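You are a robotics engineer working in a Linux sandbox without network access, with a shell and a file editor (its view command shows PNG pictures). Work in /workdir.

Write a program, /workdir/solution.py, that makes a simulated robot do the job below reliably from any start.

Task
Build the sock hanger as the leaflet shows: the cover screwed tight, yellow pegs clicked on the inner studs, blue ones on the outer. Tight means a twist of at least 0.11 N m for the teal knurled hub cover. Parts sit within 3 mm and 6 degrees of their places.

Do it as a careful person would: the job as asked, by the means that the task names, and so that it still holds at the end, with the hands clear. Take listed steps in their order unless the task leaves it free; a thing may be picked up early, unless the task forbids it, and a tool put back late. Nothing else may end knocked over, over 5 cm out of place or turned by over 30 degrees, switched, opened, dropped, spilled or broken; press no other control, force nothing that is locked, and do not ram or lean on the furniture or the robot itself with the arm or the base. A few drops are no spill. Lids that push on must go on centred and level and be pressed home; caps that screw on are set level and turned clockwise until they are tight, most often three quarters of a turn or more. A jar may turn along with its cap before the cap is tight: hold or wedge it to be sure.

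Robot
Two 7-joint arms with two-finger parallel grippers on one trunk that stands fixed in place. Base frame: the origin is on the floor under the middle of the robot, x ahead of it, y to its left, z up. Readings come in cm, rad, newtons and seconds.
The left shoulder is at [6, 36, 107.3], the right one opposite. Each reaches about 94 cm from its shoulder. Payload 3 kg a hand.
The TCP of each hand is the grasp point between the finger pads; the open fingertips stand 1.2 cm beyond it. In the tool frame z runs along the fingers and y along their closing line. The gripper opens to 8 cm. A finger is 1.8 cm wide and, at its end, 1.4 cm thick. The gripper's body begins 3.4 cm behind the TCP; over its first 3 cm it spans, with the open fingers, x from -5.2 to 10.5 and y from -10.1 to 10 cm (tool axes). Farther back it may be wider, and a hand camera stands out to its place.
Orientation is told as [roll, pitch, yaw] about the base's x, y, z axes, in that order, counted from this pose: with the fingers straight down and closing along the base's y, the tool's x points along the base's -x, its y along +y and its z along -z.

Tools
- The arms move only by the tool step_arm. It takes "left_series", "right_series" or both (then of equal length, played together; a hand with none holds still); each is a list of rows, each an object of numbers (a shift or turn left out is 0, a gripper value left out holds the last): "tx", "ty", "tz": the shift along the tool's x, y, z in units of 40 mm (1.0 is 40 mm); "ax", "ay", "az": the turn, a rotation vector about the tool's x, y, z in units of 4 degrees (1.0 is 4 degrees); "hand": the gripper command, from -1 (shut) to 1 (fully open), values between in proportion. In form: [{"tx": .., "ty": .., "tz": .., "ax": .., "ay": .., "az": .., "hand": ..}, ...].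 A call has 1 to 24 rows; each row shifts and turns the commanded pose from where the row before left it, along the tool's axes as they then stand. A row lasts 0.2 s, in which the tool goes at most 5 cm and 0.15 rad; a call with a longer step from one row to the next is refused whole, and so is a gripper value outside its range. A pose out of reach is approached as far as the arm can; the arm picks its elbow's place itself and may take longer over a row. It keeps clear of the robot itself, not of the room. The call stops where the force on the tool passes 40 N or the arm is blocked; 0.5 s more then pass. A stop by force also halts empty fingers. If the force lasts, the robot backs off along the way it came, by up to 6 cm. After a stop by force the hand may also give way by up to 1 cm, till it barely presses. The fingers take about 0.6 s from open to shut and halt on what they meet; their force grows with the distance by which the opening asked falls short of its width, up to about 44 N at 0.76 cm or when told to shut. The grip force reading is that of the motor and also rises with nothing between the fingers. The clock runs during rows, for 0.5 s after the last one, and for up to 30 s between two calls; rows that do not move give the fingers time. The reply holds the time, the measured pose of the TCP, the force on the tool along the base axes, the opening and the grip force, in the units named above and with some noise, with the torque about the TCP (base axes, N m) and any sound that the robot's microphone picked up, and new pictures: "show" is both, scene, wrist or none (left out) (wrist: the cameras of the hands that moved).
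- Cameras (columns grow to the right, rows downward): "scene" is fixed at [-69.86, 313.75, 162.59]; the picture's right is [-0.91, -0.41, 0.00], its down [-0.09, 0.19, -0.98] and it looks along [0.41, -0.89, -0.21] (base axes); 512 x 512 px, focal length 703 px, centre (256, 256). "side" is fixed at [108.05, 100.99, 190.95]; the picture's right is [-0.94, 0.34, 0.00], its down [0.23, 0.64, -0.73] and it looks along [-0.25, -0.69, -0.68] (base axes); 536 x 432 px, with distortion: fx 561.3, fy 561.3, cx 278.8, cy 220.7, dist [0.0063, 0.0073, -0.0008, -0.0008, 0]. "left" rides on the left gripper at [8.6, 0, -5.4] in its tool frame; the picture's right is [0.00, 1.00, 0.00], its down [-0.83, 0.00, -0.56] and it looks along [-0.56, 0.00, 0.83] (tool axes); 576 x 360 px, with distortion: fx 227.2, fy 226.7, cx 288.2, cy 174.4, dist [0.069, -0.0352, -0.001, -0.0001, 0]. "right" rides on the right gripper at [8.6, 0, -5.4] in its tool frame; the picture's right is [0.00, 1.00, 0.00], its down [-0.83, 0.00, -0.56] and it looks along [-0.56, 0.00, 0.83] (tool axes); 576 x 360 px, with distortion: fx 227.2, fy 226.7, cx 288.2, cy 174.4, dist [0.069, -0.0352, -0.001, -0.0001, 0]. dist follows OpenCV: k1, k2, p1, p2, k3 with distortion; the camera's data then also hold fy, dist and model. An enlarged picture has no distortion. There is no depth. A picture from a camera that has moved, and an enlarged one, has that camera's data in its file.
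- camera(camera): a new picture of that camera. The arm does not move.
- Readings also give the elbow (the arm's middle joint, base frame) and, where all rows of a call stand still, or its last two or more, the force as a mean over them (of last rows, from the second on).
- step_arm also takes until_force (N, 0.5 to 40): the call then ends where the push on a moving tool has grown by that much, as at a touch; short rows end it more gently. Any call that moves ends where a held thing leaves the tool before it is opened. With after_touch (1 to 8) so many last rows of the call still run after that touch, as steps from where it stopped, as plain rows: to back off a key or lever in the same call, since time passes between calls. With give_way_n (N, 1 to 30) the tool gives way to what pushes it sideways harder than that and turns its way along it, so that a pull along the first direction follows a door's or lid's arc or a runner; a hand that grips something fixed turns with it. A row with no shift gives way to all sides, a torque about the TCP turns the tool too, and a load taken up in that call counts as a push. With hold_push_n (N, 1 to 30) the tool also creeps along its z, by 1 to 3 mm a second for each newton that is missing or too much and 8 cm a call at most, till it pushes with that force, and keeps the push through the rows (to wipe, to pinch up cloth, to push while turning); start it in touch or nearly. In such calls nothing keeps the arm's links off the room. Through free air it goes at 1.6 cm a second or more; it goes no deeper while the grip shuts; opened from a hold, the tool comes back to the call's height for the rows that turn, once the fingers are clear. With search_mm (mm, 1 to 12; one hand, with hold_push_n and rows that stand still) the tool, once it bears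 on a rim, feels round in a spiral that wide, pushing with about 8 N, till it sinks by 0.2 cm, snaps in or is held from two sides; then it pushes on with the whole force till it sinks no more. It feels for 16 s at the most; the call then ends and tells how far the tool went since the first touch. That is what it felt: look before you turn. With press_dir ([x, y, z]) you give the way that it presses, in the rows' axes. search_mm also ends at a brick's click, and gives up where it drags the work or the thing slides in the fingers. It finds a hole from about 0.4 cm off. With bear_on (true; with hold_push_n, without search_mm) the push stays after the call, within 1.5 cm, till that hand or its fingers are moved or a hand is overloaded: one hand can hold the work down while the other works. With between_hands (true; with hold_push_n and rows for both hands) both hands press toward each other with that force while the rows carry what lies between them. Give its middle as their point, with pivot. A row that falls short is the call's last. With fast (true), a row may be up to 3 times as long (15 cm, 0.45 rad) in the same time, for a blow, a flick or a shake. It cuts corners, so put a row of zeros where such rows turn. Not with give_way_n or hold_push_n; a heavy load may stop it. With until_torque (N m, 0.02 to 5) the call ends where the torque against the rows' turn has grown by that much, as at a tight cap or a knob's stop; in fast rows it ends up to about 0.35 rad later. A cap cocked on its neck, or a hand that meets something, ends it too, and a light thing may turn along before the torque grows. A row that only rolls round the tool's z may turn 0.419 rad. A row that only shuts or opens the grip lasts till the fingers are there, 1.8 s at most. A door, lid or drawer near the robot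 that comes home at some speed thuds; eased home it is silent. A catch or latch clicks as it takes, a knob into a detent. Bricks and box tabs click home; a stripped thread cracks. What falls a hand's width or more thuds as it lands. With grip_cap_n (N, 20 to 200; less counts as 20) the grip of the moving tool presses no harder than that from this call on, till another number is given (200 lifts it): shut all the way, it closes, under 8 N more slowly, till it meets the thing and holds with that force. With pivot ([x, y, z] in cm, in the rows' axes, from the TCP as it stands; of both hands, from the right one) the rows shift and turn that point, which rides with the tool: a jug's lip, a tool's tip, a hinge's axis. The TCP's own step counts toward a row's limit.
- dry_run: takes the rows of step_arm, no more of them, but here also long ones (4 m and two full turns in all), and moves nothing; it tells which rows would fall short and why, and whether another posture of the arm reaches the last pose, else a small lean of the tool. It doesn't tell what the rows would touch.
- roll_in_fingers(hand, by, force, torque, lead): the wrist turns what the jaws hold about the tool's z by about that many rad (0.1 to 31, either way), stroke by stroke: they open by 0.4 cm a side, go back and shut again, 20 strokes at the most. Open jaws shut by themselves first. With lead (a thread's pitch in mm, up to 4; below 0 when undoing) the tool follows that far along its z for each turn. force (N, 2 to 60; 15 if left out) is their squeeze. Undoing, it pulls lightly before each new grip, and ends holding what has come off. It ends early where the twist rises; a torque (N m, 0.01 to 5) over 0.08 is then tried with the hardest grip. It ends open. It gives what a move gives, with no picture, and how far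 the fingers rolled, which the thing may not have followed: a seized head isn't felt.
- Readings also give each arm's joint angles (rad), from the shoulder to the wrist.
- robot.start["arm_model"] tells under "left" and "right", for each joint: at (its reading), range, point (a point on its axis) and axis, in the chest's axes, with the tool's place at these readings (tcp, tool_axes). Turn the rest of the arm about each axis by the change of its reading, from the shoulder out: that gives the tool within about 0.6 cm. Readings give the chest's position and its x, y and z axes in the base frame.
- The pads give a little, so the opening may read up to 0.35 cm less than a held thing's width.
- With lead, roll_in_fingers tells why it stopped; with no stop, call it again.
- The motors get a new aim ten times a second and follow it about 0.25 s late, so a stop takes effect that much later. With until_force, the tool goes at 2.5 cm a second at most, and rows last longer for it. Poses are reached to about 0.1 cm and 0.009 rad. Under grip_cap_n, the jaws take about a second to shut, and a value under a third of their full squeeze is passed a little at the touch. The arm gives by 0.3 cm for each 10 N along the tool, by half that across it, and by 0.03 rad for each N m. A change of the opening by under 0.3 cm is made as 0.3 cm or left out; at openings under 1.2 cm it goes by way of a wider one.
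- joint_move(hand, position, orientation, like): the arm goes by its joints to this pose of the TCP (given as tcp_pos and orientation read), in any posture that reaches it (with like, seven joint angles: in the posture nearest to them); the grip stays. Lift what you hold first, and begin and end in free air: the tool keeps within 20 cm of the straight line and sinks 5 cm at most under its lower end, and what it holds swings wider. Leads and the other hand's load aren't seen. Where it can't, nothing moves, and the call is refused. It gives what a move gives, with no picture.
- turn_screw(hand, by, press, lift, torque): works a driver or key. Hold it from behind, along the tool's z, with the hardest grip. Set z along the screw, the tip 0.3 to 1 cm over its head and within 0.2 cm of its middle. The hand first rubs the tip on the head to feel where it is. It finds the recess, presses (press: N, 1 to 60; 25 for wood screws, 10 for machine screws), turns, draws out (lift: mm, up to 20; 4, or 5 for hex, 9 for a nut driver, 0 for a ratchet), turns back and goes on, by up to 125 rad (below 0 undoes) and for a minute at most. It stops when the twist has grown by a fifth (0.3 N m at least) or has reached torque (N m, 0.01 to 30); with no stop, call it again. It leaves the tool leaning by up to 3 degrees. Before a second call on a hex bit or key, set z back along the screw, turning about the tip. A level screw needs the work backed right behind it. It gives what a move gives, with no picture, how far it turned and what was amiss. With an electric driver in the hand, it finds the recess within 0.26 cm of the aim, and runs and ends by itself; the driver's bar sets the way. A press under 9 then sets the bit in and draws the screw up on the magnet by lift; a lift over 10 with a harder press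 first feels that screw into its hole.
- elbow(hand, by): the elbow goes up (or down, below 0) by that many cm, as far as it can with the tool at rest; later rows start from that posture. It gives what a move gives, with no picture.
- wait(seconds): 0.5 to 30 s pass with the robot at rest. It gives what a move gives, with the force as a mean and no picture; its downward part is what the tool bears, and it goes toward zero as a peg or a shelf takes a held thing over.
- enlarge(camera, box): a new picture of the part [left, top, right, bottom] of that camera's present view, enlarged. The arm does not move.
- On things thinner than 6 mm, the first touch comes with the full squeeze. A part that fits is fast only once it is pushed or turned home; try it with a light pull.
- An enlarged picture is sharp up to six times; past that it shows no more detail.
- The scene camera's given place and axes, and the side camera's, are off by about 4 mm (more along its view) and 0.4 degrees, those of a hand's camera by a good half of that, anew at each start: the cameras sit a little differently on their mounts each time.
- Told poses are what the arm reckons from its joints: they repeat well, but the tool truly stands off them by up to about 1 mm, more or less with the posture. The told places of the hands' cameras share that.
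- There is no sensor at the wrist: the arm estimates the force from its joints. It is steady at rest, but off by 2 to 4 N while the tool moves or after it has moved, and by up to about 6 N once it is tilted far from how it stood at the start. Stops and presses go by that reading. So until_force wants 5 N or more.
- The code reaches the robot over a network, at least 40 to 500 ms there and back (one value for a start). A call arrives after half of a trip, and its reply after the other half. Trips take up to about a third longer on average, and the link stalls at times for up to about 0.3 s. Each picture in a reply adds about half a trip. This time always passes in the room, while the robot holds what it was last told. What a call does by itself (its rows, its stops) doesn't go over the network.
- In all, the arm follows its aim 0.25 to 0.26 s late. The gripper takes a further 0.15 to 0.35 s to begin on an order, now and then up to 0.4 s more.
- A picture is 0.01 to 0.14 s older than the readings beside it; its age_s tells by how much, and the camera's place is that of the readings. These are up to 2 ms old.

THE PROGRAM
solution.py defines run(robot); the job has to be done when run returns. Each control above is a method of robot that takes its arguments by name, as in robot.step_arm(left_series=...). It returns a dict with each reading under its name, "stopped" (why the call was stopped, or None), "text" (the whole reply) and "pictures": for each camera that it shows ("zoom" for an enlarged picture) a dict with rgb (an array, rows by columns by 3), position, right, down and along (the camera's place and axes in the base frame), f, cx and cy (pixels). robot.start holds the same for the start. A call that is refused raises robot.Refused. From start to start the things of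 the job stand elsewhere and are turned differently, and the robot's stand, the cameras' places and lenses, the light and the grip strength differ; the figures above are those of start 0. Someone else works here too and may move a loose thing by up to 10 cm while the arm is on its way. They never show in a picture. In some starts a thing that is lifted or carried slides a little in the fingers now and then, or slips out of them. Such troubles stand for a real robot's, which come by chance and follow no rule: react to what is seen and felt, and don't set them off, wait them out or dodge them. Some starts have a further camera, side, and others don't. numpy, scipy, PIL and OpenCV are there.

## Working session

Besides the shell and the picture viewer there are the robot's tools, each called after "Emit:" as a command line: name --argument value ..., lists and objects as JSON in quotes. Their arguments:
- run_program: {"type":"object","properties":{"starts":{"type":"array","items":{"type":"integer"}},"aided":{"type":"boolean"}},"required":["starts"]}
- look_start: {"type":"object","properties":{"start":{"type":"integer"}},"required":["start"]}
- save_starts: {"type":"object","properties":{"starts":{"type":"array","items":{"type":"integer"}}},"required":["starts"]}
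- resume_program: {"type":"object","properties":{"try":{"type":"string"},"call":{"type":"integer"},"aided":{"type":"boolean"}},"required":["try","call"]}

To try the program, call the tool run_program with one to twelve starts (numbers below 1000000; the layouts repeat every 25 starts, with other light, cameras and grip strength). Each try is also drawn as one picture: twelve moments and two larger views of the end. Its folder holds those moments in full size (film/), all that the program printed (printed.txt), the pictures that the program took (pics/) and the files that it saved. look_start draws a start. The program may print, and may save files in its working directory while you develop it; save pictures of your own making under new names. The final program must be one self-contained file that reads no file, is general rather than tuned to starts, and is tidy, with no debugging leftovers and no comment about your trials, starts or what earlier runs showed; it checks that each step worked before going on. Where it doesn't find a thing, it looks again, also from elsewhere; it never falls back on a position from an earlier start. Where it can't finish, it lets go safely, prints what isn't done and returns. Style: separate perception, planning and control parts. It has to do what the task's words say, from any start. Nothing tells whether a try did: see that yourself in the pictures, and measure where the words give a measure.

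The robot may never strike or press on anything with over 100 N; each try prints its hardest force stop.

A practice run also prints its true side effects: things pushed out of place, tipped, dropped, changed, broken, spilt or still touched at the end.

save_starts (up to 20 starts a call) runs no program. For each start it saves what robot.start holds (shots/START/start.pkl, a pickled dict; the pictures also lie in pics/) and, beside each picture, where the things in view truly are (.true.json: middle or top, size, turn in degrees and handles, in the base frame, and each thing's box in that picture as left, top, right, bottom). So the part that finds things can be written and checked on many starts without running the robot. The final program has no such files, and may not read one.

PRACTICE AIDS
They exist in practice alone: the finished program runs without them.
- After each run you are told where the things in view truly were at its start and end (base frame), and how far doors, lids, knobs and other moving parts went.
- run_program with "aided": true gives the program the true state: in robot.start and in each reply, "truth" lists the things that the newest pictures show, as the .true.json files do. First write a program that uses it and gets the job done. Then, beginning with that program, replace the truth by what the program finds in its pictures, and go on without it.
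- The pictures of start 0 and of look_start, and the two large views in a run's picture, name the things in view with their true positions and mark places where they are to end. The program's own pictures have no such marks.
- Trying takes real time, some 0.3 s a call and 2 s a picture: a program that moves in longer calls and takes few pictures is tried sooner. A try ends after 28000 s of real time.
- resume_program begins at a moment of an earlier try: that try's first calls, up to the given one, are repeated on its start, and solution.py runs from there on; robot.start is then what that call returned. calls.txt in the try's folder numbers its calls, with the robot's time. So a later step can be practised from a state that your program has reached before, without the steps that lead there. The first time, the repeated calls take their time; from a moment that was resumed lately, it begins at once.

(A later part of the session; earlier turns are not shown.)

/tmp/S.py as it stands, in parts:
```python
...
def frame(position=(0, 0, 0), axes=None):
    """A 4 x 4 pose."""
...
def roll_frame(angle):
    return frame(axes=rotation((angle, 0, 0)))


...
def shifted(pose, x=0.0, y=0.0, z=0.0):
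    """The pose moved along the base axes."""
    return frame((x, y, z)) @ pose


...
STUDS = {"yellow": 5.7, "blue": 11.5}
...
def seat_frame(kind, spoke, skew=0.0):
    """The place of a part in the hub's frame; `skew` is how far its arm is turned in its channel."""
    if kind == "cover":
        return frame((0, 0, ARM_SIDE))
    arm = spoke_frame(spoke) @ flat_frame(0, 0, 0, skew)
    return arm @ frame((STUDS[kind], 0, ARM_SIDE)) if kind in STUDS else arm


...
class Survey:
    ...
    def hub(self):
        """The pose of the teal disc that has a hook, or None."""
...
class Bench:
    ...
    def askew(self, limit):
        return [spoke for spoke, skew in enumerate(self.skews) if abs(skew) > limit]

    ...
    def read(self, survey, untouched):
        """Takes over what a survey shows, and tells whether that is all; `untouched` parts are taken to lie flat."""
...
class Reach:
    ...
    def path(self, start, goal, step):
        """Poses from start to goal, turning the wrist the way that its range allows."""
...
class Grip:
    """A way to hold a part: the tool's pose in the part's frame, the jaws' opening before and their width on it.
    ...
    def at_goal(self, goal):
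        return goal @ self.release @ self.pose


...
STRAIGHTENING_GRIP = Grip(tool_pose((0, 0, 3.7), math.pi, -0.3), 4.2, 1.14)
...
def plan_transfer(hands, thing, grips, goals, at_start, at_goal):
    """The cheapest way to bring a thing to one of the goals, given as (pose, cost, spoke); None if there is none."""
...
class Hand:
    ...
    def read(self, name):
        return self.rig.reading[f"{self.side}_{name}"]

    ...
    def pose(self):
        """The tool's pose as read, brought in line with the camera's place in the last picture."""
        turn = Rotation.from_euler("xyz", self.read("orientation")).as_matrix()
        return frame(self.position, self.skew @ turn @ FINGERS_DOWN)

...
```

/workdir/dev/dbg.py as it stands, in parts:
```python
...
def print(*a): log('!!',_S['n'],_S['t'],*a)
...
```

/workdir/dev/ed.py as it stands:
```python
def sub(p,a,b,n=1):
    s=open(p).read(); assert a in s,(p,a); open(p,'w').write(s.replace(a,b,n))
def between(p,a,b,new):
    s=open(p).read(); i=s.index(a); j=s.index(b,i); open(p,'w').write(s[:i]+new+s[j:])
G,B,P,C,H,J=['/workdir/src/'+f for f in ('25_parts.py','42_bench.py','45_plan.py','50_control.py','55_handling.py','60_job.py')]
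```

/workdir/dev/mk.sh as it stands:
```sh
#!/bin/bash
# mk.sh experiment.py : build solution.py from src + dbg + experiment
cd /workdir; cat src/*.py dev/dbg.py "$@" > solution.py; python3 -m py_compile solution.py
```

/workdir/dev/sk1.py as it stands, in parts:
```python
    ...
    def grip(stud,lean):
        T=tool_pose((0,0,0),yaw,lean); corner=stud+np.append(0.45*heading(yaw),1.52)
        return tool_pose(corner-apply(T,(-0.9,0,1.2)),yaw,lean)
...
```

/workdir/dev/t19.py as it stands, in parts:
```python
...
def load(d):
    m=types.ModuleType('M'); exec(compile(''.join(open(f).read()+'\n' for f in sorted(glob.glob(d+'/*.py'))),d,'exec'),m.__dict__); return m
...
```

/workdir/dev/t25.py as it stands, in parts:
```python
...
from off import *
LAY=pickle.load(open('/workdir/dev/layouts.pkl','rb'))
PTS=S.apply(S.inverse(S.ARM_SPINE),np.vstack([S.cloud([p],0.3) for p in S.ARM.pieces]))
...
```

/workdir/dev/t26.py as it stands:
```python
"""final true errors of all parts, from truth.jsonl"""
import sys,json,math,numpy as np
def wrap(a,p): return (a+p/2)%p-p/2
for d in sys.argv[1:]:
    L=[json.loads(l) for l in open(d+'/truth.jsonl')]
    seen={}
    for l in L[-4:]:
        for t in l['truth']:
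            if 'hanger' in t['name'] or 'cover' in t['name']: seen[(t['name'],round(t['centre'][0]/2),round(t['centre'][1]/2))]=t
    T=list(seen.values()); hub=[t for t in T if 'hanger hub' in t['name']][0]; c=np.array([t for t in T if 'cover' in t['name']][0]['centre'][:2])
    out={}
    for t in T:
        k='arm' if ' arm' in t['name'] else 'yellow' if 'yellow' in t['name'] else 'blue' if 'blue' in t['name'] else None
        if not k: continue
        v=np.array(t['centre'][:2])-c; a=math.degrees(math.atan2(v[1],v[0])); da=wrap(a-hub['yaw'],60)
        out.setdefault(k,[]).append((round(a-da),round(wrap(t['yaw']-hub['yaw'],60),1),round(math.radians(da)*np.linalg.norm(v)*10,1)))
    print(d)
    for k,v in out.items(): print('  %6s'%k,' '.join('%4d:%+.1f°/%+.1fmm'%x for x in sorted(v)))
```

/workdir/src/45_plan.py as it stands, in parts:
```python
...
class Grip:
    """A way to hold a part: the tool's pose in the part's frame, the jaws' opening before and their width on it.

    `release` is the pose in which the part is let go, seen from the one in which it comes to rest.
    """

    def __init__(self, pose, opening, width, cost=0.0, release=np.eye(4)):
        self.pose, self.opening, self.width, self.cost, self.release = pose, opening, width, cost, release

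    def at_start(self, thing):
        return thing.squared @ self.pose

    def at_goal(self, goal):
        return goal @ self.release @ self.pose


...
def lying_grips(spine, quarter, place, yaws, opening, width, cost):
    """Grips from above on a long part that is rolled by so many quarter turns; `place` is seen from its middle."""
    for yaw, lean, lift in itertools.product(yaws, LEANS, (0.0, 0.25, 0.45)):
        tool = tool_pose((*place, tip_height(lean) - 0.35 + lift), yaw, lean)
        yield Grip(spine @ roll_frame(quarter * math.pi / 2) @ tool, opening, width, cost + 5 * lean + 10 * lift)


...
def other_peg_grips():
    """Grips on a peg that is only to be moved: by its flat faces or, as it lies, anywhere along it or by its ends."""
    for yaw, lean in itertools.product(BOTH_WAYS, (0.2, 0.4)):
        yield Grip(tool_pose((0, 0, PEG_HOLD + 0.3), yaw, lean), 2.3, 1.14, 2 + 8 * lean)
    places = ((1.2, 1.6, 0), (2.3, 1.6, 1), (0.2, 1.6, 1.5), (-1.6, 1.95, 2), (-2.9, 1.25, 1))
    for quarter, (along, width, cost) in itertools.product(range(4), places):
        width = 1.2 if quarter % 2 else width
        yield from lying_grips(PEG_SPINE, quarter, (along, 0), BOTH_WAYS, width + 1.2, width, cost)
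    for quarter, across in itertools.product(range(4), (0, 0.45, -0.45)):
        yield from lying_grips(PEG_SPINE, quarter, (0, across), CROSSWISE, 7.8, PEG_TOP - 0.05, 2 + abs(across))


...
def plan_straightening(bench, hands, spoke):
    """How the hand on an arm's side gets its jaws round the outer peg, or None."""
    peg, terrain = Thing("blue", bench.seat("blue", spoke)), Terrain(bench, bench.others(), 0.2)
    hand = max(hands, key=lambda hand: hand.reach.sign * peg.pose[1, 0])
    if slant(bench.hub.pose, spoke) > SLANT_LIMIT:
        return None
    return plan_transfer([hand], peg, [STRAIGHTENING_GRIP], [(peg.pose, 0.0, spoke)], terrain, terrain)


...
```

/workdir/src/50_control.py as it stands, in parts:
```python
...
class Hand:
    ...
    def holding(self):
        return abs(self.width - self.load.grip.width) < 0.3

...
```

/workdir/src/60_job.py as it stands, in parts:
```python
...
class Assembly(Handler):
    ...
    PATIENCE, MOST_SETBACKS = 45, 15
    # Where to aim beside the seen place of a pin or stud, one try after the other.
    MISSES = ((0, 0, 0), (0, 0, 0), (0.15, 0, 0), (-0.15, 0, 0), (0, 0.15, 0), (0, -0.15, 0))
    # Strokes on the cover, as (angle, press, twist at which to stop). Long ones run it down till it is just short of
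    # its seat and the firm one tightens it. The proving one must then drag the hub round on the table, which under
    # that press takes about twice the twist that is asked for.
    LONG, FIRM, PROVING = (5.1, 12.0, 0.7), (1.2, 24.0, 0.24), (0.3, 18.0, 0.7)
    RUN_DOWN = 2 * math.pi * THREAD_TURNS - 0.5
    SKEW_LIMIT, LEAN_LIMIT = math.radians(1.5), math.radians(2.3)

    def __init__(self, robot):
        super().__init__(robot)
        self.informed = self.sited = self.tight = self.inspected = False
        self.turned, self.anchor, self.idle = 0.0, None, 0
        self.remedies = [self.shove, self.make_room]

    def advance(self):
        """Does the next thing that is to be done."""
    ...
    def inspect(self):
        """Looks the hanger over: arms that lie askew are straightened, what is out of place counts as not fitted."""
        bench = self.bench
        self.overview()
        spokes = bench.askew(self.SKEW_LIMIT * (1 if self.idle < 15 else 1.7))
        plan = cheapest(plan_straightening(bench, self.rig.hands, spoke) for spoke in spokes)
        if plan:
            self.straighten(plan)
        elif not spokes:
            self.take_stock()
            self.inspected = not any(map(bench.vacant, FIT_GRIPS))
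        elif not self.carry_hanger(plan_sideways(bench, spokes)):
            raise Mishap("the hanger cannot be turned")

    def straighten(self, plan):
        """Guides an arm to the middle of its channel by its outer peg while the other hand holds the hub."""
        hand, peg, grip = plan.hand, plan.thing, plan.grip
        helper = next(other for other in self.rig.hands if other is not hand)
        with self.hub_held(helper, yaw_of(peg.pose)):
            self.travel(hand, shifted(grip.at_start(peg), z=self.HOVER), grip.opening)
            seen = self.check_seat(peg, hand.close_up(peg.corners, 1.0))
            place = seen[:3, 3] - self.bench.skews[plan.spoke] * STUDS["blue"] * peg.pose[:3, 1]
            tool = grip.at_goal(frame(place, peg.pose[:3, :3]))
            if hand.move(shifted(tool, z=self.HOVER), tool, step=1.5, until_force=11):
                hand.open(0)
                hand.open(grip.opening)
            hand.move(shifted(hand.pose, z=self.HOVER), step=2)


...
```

```bash
cd /workdir && python3 dev/t26.py runs/029_start6* && for s in 605 624; do echo == $s; grep -E "HANGER|straighten|TRUTH|SEAT .* blue|inspect" runs/029_start$s/log.txt | tail -32; done
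```

```text
runs/029_start600
     arm -149:+1.0°/+0.6mm  -89:+0.0°/+0.4mm  -29:-1.0°/-1.5mm   31:+0.0°/-0.2mm   91:+0.0°/-0.6mm  151:+1.0°/+0.7mm
  yellow -149:+0.0°/+0.3mm  -89:-1.0°/-0.6mm  -29:+0.0°/-0.8mm   31:+0.0°/-0.6mm   91:+1.0°/-0.5mm  151:+1.0°/+1.1mm
    blue  -29:+4.0°/-1.9mm   91:+4.0°/-0.5mm
runs/029_start603
     arm -154:+0.0°/-0.0mm  -94:+0.0°/+0.2mm  -34:+0.0°/-0.1mm   26:+0.0°/-0.9mm   86:-1.0°/-0.7mm  146:+1.0°/-0.3mm
  yellow -154:+0.0°/-0.0mm  -94:+0.0°/+0.1mm  -34:+1.0°/+0.2mm   26:+0.0°/-0.0mm   86:+0.0°/-0.8mm  146:+1.0°/-0.6mm
    blue -154:+2.0°/-0.8mm  -94:+2.0°/+0.1mm
runs/029_start604
     arm -150:+1.0°/+1.3mm  -90:+0.0°/+0.0mm  -30:+1.0°/+0.0mm   30:-1.0°/-0.9mm   90:+0.0°/+0.0mm  150:+0.0°/+0.0mm
  yellow -150:+1.0°/+1.0mm  -90:+0.0°/+0.0mm  -30:+0.0°/-0.1mm   30:-1.0°/-0.8mm   90:-1.0°/+0.0mm  150:-1.0°/+0.8mm
    blue  -30:+2.0°/+0.3mm   90:+2.0°/+0.0mm
runs/029_start605
     arm -147:+1.0°/+1.6mm  -87:+2.0°/+1.3mm  -27:+1.0°/+1.1mm   33:+2.0°/+1.6mm   93:+0.0°/-0.7mm  153:+1.0°/+1.1mm
  yellow -147:+2.0°/+2.2mm  -87:+2.0°/+1.4mm  -27:+2.0°/+1.1mm   33:+2.0°/+1.3mm   93:+0.0°/-0.6mm  153:+1.0°/+0.7mm
    blue  -27:+3.0°/+2.9mm  153:+4.0°/+0.7mm
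runs/029_start608
     arm -154:+1.0°/+1.8mm  -94:+1.0°/+0.3mm  -34:+0.0°/+1.0mm   26:+1.0°/-0.5mm   86:+2.0°/+1.2mm  146:+1.0°/+1.3mm
  yellow -154:+2.0°/+1.8mm  -94:+0.0°/+0.2mm  -34:+1.0°/+0.8mm   26:+1.0°/-0.5mm   86:+2.0°/+1.1mm  146:+1.0°/+1.0mm
    blue  -94:+3.0°/+1.2mm  -34:+2.0°/+1.1mm
runs/029_start609
     arm -144:+0.0°/-0.0mm  -84:+0.0°/-0.4mm  -24:+0.0°/-0.4mm   36:+1.0°/+0.6mm   96:+0.0°/+0.5mm  156:+0.0°/+0.5mm
  yellow -144:+0.0°/-1.1mm  -84:+0.0°/-0.1mm  -24:+0.0°/-0.3mm   36:+0.0°/+0.3mm   96:+1.0°/-0.2mm  156:-1.0°/-0.3mm
    blue  -24:+4.0°/-0.7mm   96:+3.0°/+0.8mm
runs/029_start611
     arm -149:+0.0°/-0.2mm  -89:+1.0°/+0.4mm  -29:+0.0°/+0.2mm   31:+0.0°/-0.7mm   91:+0.0°/-0.6mm  151:+0.0°/-0.2mm
  yellow -149:+0.0°/-0.1mm  -89:+1.0°/+0.5mm  -29:+0.0°/+0.6mm   31:+0.0°/-0.6mm   91:+0.0°/-0.5mm  151:+1.0°/-0.3mm
    blue  -89:+5.0°/+0.5mm  -29:+2.0°/+0.3mm
runs/029_start614
     arm -149:+1.0°/-0.2mm  -89:+0.0°/-0.6mm  -29:+0.0°/+0.2mm   31:-1.0°/-1.6mm   91:+0.0°/-0.6mm  151:+0.0°/-0.7mm
  yellow -149:+1.0°/-0.1mm  -89:+0.0°/-0.5mm  -29:+0.0°/+0.6mm   31:-1.0°/-0.6mm   91:-1.0°/-0.6mm  151:+0.0°/-0.3mm
    blue  -29:+1.0°/+0.3mm   91:+2.0°/-1.5mm
runs/029_start621
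     arm -154:+1.0°/+0.4mm  -94:+0.0°/-0.6mm  -34:+1.0°/+0.5mm   26:+0.0°/-0.5mm   86:+1.0°/+1.3mm  146:+0.0°/+0.5mm
  yellow -154:+0.0°/-0.0mm  -94:+1.0°/+0.2mm  -34:+0.0°/+0.2mm   26:+1.0°/-0.5mm   86:+1.0°/+1.2mm  146:-1.0°/+0.2mm
    blue   26:+2.0°/+0.1mm   86:+1.0°/+2.2mm
runs/029_start624
     arm -173:+2.0°/+2.1mm -113:+2.0°/+2.4mm  -53:+1.0°/+1.4mm    7:+1.0°/+0.9mm   67:+0.0°/+0.2mm  127:+2.0°/+2.6mm
  yellow -173:+1.0°/+2.3mm -113:+2.0°/+1.7mm  -53:+1.0°/+1.0mm    7:+1.0°/+1.2mm   67:+1.0°/+0.4mm  127:+1.0°/+1.6mm
    blue  -53:+2.0°/+2.1mm    7:+1.0°/+2.2mm
== 605
  TRUTH 691 hub [70.2, 0.9, 75.3] -151.0 arms 2:+2.0 61:+1.0 121:+1.0 182:+2.0 240:+0.0 301:+1.0
  HANGER 691 hub [ 67.98   4.96  74.   -91.58] skews [2.9 1.3 1.8 3.4 1.1 1.4] s [0.89 0.92 0.9  0.85 0.91 0.93]
> straighten 691 t=None 
  TRUTH 693 hub [70.2, 0.9, 75.3] -151.0 arms 2:+2.0 61:+1.0 121:+1.0 182:+2.0 240:+0.0 301:+1.0
  TRUTH 698 hub [70.2, 0.9, 75.3] -151.0 arms 2:+2.0 61:+1.0 121:+1.0 182:+2.0 240:+0.0 301:+1.0
  SEAT 698 blue [-0.06 -0.15 -0.02 -0.51  0.13 -0.05]
> inspect 704 t=1207.0
  TRUTH 708 hub [70.2, 0.9, 75.3] -152.0 arms 3:+3.0 62:+2.0 122:+2.0 181:+1.0 241:+1.0 302:+2.0
  HANGER 708 hub [ 67.98   4.95  74.   -91.78] skews [2.9 1.2 2.3 0.7 1.3 1.3] s [0.93 0.91 0.93 0.66 0.88 0.88]
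> straighten 708 t=None 
  TRUTH 712 hub [70.2, 0.9, 75.3] -152.0 arms 3:+3.0 62:+2.0 122:+2.0 181:+1.0 241:+1.0 302:+2.0
  TRUTH 717 hub [70.2, 0.9, 75.3] -152.0 arms 3:+3.0 62:+2.0 122:+2.0 181:+1.0 241:+1.0 302:+2.0
  SEAT 717 blue [ 0.06  0.03  0.03 -0.17 -0.11 -0.26]
> inspect 723 t=1244.4
  TRUTH 727 hub [70.1, 1.0, 75.3] -152.0 arms 1:+1.0 62:+2.0 122:+2.0 181:+1.0 241:+1.0 302:+2.0
  HANGER 727 hub [ 67.95   5.01  74.   -91.78] skews [0.5 1.2 1.8 0.7 1.4 1.3] s [0.91 0.89 0.92 0.9  0.89 0.91]
  TRUTH 732 hub [70.1, 1.0, 75.3] -152.0 arms 1:+1.0 62:+2.0 122:+2.0 181:+1.0 241:+1.0 302:+2.0
  TRUTH 740 hub [72.6, 5.2, 75.3] -87.0 arms 1:+1.0 62:+2.0 122:+2.0 181:+1.0 241:+1.0 302:+2.0
> inspect 740 t=None
  TRUTH 744 hub [72.6, 5.2, 75.3] -87.0 arms 1:+1.0 62:+2.0 122:+2.0 181:+1.0 241:+1.0 302:+2.0
  HANGER 744 hub [ 68.06   4.93  74.   -26.58] skews [0.7 1.4 2.  0.3 1.1 1. ] s [0.92 0.93 0.94 0.93 0.88 0.96]
> straighten 744 t=None 
  TRUTH 746 hub [72.6, 5.2, 75.3] -87.0 arms 1:+1.0 62:+2.0 122:+2.0 181:+1.0 241:+1.0 302:+2.0
  TRUTH 751 hub [72.6, 5.2, 75.3] -87.0 arms 1:+1.0 62:+2.0 122:+2.0 181:+1.0 241:+1.0 302:+2.0
  SEAT 751 blue [-0.09 -0.09 -0.01 -0.34  0.06  0.36]
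> inspect 757 t=1313.7
  TRUTH 761 hub [72.6, 5.2, 75.3] -87.0 arms 1:+1.0 62:+2.0 120:+0.0 181:+1.0 241:+1.0 302:+2.0
  HANGER 761 hub [ 67.98   4.91  74.   -26.58] skews [ 0.9  1.1 -0.7  0.2  1.3  1.1] s [0.94 0.94 0.68 0.92 0.92 0.91]
  TRUTH 764 hub [72.6, 5.2, 75.3] -87.0 arms 1:+1.0 62:+2.0 120:+0.0 181:+1.0 241:+1.0 302:+2.0
  TRUTH 766 hub [72.6, 5.2, 75.3] -87.0 arms 1:+1.0 62:+2.0 120:+0.0 181:+1.0 241:+1.0 302:+2.0
  TRUTH 769 hub [72.6, 5.2, 75.3] -87.0 arms 1:+1.0 62:+2.0 120:+0.0 181:+1.0 241:+1.0 302:+2.0
  TRUTH 771 hub [72.6, 5.2, 75.3] -87.0 arms 1:+1.0 62:+2.0 120:+0.0 181:+1.0 241:+1.0 302:+2.0
== 624
  TRUTH 496 hub [72.7, 8.7, 75.3] -52.0 arms 1:+1.0 62:+2.0 122:+2.0 181:+1.0 242:+2.0 301:+1.0
  TRUTH 499 hub [72.7, 8.7, 75.3] -52.0 arms 1:+1.0 62:+2.0 122:+2.0 181:+1.0 242:+2.0 301:+1.0
  TRUTH 501 hub [72.7, 8.7, 75.3] -52.0 arms 1:+1.0 62:+2.0 122:+2.0 181:+1.0 242:+2.0 301:+1.0
  TRUTH 503 hub [72.7, 8.7, 75.3] -52.0 arms 1:+1.0 62:+2.0 122:+2.0 181:+1.0 242:+2.0 301:+1.0
  TRUTH 505 hub [72.7, 8.7, 75.3] -52.0 arms 1:+1.0 62:+2.0 122:+2.0 181:+1.0 242:+2.0 301:+1.0
  TRUTH 513 hub [72.7, 8.7, 75.3] -52.0 arms 1:+1.0 62:+2.0 122:+2.0 181:+1.0 242:+2.0 301:+1.0
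  TRUTH 515 hub [72.7, 8.7, 75.3] -52.0 arms 1:+1.0 62:+2.0 122:+2.0 181:+1.0 242:+2.0 301:+1.0
  TRUTH 522 hub [72.7, 8.7, 75.3] -52.0 arms 1:+1.0 62:+2.0 122:+2.0 181:+1.0 242:+2.0 301:+1.0
  TRUTH 524 hub [72.7, 8.7, 75.3] -52.0 arms 1:+1.0 62:+2.0 122:+2.0 181:+1.0 242:+2.0 301:+1.0
  TRUTH 528 hub [72.7, 8.7, 75.3] -52.0 arms 1:+1.0 62:+2.0 122:+2.0 181:+1.0 242:+2.0 301:+1.0
  TRUTH 529 hub [72.7, 8.7, 75.3] -52.0 arms 1:+1.0 62:+2.0 122:+2.0 181:+1.0 242:+2.0 301:+1.0
  TRUTH 537 hub [72.8, 8.6, 75.3] -53.0 arms 1:+1.0 62:+2.0 122:+2.0 182:+2.0 242:+2.0 301:+1.0
  SEAT 537 blue [ 0.09  0.2   0.1  -1.49 -0.95  0.14]
  TRUTH 539 hub [72.8, 8.6, 75.3] -53.0 arms 1:+1.0 62:+2.0 122:+2.0 182:+2.0 242:+2.0 301:+1.0
  TRUTH 543 hub [72.8, 8.6, 75.3] -53.0 arms 1:+1.0 62:+2.0 122:+2.0 182:+2.0 242:+2.0 301:+1.0
  TRUTH 544 hub [72.8, 8.6, 75.3] -53.0 arms 1:+1.0 62:+2.0 122:+2.0 182:+2.0 242:+2.0 301:+1.0
  TRUTH 552 hub [72.8, 8.6, 75.3] -53.0 arms 1:+1.0 62:+2.0 122:+2.0 182:+2.0 242:+2.0 301:+1.0
  SEAT 552 blue [-0.01 -0.07  0.04 -0.26  0.18 -0.31]
> inspect 552 t=None
  TRUTH 554 hub [72.8, 8.6, 75.3] -53.0 arms 1:+1.0 62:+2.0 122:+2.0 182:+2.0 242:+2.0 301:+1.0
  HANGER 554 hub [69.17  5.92 74.12  7.4 ] skews [0.9 2.  1.5 1.4 1.1 0.6] s [0.94 0.88 0.89 0.79 0.88 0.97]
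> straighten 554 t=None 
  TRUTH 556 hub [72.8, 8.6, 75.3] -53.0 arms 1:+1.0 62:+2.0 122:+2.0 182:+2.0 242:+2.0 301:+1.0
  TRUTH 561 hub [72.8, 8.7, 75.3] -53.0 arms 1:+1.0 62:+2.0 122:+2.0 182:+2.0 242:+2.0 301:+1.0
  SEAT 561 blue [ 0.09 -0.11 -0.03 -0.33 -0.52 -0.04]
> inspect 567 t=962.8
  TRUTH 571 hub [72.8, 8.7, 75.3] -53.0 arms 1:+1.0 60:+0.0 122:+2.0 182:+2.0 242:+2.0 301:+1.0
  HANGER 571 hub [69.11  5.97 74.12  7.5 ] skews [ 0.7 -0.1  1.3  1.2  1.   0.5] s [0.93 0.77 0.86 0.81 0.92 0.93]
  TRUTH 574 hub [72.8, 8.7, 75.3] -53.0 arms 1:+1.0 60:+0.0 122:+2.0 182:+2.0 242:+2.0 301:+1.0
  TRUTH 576 hub [72.8, 8.7, 75.3] -53.0 arms 1:+1.0 60:+0.0 122:+2.0 182:+2.0 242:+2.0 301:+1.0
  TRUTH 579 hub [72.8, 8.7, 75.3] -53.0 arms 1:+1.0 60:+0.0 122:+2.0 182:+2.0 242:+2.0 301:+1.0
  TRUTH 581 hub [72.8, 8.7, 75.3] -53.0 arms 1:+1.0 60:+0.0 122:+2.0 182:+2.0 242:+2.0 301:+1.0
```

```bash
cd /workdir && tail -1 runs/029_start605/truth.jsonl | python3 -c "
import sys,json
for t in json.loads(sys.stdin.read())['truth']: print(t)"; ls runs/029_start605 | grep -v ^ov | head -30
```

```text
{'name': 'teal hanger hub', 'centre': [72.6, 5.2, 75.3], 'size': [10.0, 19.2, 3.0], 'yaw': -87.0, 'tilt': 0, 'foot_top_z': [73.8, 76.8]}
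{'name': 'white hanger arm', 'centre': [75.4, 9.9, 75.1], 'size': [13.6, 1.4, 2.3], 'yaw': 35.0, 'tilt': 0, 'foot_top_z': [74.0, 76.3]}
{'name': 'white hanger arm', 'centre': [60.6, -0.1, 75.1], 'size': [13.6, 1.4, 2.3], 'yaw': -146.0, 'tilt': 0, 'foot_top_z': [74.0, 76.3]}
{'name': 'white hanger arm', 'centre': [68.6, -4.1, 75.1], 'size': [13.6, 1.4, 2.3], 'yaw': -85.0, 'tilt': 0, 'foot_top_z': [74.0, 76.3]}
{'name': 'white hanger arm', 'centre': [76.1, 0.9, 75.1], 'size': [13.6, 1.4, 2.3], 'yaw': -26.0, 'tilt': 0, 'foot_top_z': [74.0, 76.3]}
{'name': 'white hanger arm', 'centre': [67.6, 13.9, 75.1], 'size': [13.6, 1.4, 2.3], 'yaw': 93.0, 'tilt': 0, 'foot_top_z': [74.0, 76.3]}
{'name': 'white hanger arm', 'centre': [59.9, 8.9, 75.1], 'size': [13.6, 1.4, 2.3], 'yaw': 154.0, 'tilt': 0, 'foot_top_z': [74.0, 76.3]}
{'name': 'teal knurled hub cover', 'centre': [68.0, 4.9, 76.4], 'size': [8.4, 8.0, 2.1], 'yaw': 56.0, 'tilt': 0, 'foot_top_z': [75.4, 77.5]}
{'name': 'yellow hanger peg', 'centre': [75.9, 1.0, 78.6], 'size': [2.1, 1.3, 6.4], 'yaw': -25.0, 'tilt': 0, 'foot_top_z': [75.4, 81.8]}
{'name': 'yellow hanger peg', 'centre': [75.3, 9.8, 78.6], 'size': [2.1, 1.3, 6.4], 'yaw': 35.0, 'tilt': 0, 'foot_top_z': [75.4, 81.8]}
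{'name': 'yellow hanger peg', 'centre': [60.7, -0.1, 78.6], 'size': [2.1, 1.3, 6.4], 'yaw': 35.0, 'tilt': 0, 'foot_top_z': [75.4, 81.8]}
{'name': 'yellow hanger peg', 'centre': [60.0, 8.9, 78.6], 'size': [2.1, 1.3, 6.4], 'yaw': -26.0, 'tilt': 1, 'foot_top_z': [75.4, 81.8]}
{'name': 'yellow hanger peg', 'centre': [68.6, -3.9, 78.6], 'size': [2.1, 1.3, 6.4], 'yaw': -85.0, 'tilt': 0, 'foot_top_z': [75.4, 81.8]}
{'name': 'yellow hanger peg', 'centre': [67.6, 13.7, 78.6], 'size': [2.1, 1.3, 6.4], 'yaw': -87.0, 'tilt': 1, 'foot_top_z': [75.4, 81.8]}
{'name': 'blue hanger peg', 'centre': [54.9, 11.5, 78.6], 'size': [2.1, 1.3, 6.4], 'yaw': 157.0, 'tilt': 1, 'foot_top_z': [75.4, 81.8]}
{'name': 'blue hanger peg', 'centre': [81.2, -1.5, 78.6], 'size': [2.1, 1.3, 6.4], 'yaw': -24.0, 'tilt': 0, 'foot_top_z': [75.4, 81.8]}
bench0119.pkl
bench0417.pkl
calls.txt
film
film.png
log.txt
pics
printed.txt
scan0410.pkl
scan0417.pkl
scan0582.pkl
solution.py
survey0010.pkl
survey0039.pkl
survey0300.pkl
survey0371.pkl
survey0403.pkl
survey0575.pkl
survey0771.pkl
truth.jsonl
```

```bash
cd /workdir && cat > /tmp/p.py <<'EOF'
import sys
sys.path.insert(0,'/workdir/dev')
from ed import *
sub(P,'''    `release` is the pose in which the part is let go, seen from the one in which it comes to rest.
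    """

    def __init__(self, pose, opening, width, cost=0.0, release=np.eye(4)):
        self.pose, self.opening, self.width, self.cost, self.release = pose, opening, width, cost, release
''','''    `release` is the pose in which the part is let go, seen from the one in which it comes to rest;
    `play` is how far the jaws' width may differ while they still hold the part.
    """

    def __init__(self, pose, opening, width, cost=0.0, release=np.eye(4), play=0.3):
        self.pose, self.opening, self.width, self.cost = pose, opening, width, cost
        self.release, self.play = release, play
''')
sub(P,'''        yield Grip(spine @ roll_frame(quarter * math.pi / 2) @ tool, opening, width, cost + 5 * lean + 10 * lift)
''','''        pose = spine @ roll_frame(quarter * math.pi / 2) @ tool
        yield Grip(pose, opening, width, cost + 5 * lean + 10 * lift, play=0.6)
''')
sub(P,'(-1.6, 1.95, 2), (-2.9, 1.25, 1))','(-1.6, 1.95, 2), (-2.9, 1.6, 1))')
sub(C,'return abs(self.width - self.load.grip.width) < 0.3','return abs(self.width - self.load.grip.width) < self.load.grip.play')
sub(P,'''    return plan_transfer([hand], peg, [STRAIGHTENING_GRIP], [(peg.pose, 0.0, spoke)], terrain, terrain)
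''','''    goal = bench.hub.pose @ seat_frame("blue", spoke)
    return plan_transfer([hand], peg, [STRAIGHTENING_GRIP], [(goal, 0.0, spoke)], terrain, terrain)
''')
sub(P,'"""How the hand on an arm\'s side gets its jaws round the outer peg, or None."""','"""How the hand on an arm\'s side brings the outer peg in line with the channel, or None."""')
sub(J,'''            place = seen[:3, 3] - self.bench.skews[plan.spoke] * STUDS["blue"] * peg.pose[:3, 1]
            tool = grip.at_goal(frame(place, peg.pose[:3, :3]))
''','''            tool = grip.at_goal(shifted(plan.goal, *(seen - peg.pose)[:3, 3]))
''')
sub(J,'''    SKEW_LIMIT, LEAN_LIMIT = math.radians(1.5), math.radians(2.3)
''','''    # How far a peg may lean, and how far an arm may lie askew: at first, and when straightening does no better.
    LEAN_LIMIT, SKEW_LIMITS = math.radians(2.3), np.radians([1.0, 1.4, 2.5])
''')
sub(J,'''bench.askew(self.SKEW_LIMIT * (1 if self.idle < 15 else 1.7))''','''bench.askew(self.SKEW_LIMITS[len(self.SKEW_LIMITS) * self.idle // self.PATIENCE])''')
EOF
python3 /tmp/p.py && awk 'length>120' src/*.py; grep -n "SKEW_LIMIT" src/*.py dev/dbg.py; dev/mk.sh; cat dev/e13.py; cat dev/slip.py dev/e12.py
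```

```text
src/60_job.py:19:    LEAN_LIMIT, SKEW_LIMITS = math.radians(2.3), np.radians([1.0, 1.4, 2.5])
src/60_job.py:317:        spokes = bench.askew(self.SKEW_LIMITS[len(self.SKEW_LIMITS) * self.idle // self.PATIENCE])

# ---- practice-only injector: drops at lift-off of far parts ----
import random as _random
_rng=_random.Random(); _D={'armed':False,'left':4,'seeded':False}
_travel=Handler.travel
def _drop_travel(self,hand,goal,opening=None):
    if not _D['seeded']:
        _D['seeded']=True; _rng.seed(int(hand.lens['rgb'].sum()))
    t=hand.load and hand.load.thing
    p=0 if not t else 0.55 if t.kind in STUDS and t.upright and t.middle[0]>82 else 0.35 if t.kind=='arm' and t.middle[0]>84 else 0
    _D['armed']=_D['left']>0 and _rng.random()<p and hand
    try: return _travel(self,hand,goal,opening)
    finally: _D['armed']=False
Handler.travel=_drop_travel
_step=Hand.step
def _drop_step(self,rows,**o):
    if _D['armed'] is self and len(rows)>4:
        _D['armed']=False; _D['left']-=1
        k=_rng.randrange(0,3); rows=[dict(r) for r in rows[:k+2]]
        rows[k]['hand']=2*(self.width+1.2)/8-1
        _step(self,rows,**o); log('  DROP',_S['n'],self.load.thing.kind,'row',k,self.position)
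        _step(self,[{'hand':-1}]); self.rig.reading['stopped']='dropped'
        return False
    return _step(self,rows,**o)
Hand.step=_drop_step

# ---- practice-only drop injector ----
import random as _random
_rng=_random.Random()
DROP={'arm':0.0,'cover':0.0,'yellow':0.0,'blue':0.0}; _D={'armed':False,'left':99,'seeded':False}
_travel=Handler.travel
def _drop_travel(self,hand,goal,opening=None):
    if not _D['seeded']:
        _D['seeded']=True; _rng.seed(int(hand.lens['rgb'].sum()))
    _D['armed']=bool(hand.load) and _D['left']>0 and _rng.random()<DROP.get(hand.load.thing.kind,0) and hand
    try: return _travel(self,hand,goal,opening)
    finally: _D['armed']=False
Handler.travel=_drop_travel
_step=Hand.step
def _drop_step(self,rows,**o):
    if _D['armed'] is self and len(rows)>4:
        _D['armed']=False; _D['left']-=1
        k=_rng.randrange(1,len(rows)-2); rows=[dict(r) for r in rows[:k+3]]
        rows[k]['hand']=2*(self.width+1.2)/8-1
        _step(self,rows,**o); log('  DROP',_S['n'],self.load.thing.kind,'row',k,self.position)
        _step(self,[{'hand':-1}]); self.rig.reading['stopped']='dropped'
        return False
    return _step(self,rows,**o)
Hand.step=_drop_step
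DROP.update(arm=0.12,cover=0.3,yellow=0.3,blue=0.3); _D['left']=5
```

```bash
cd /workdir && dev/mk.sh dev/slip.py dev/e12.py
```

```text
(no output)
```

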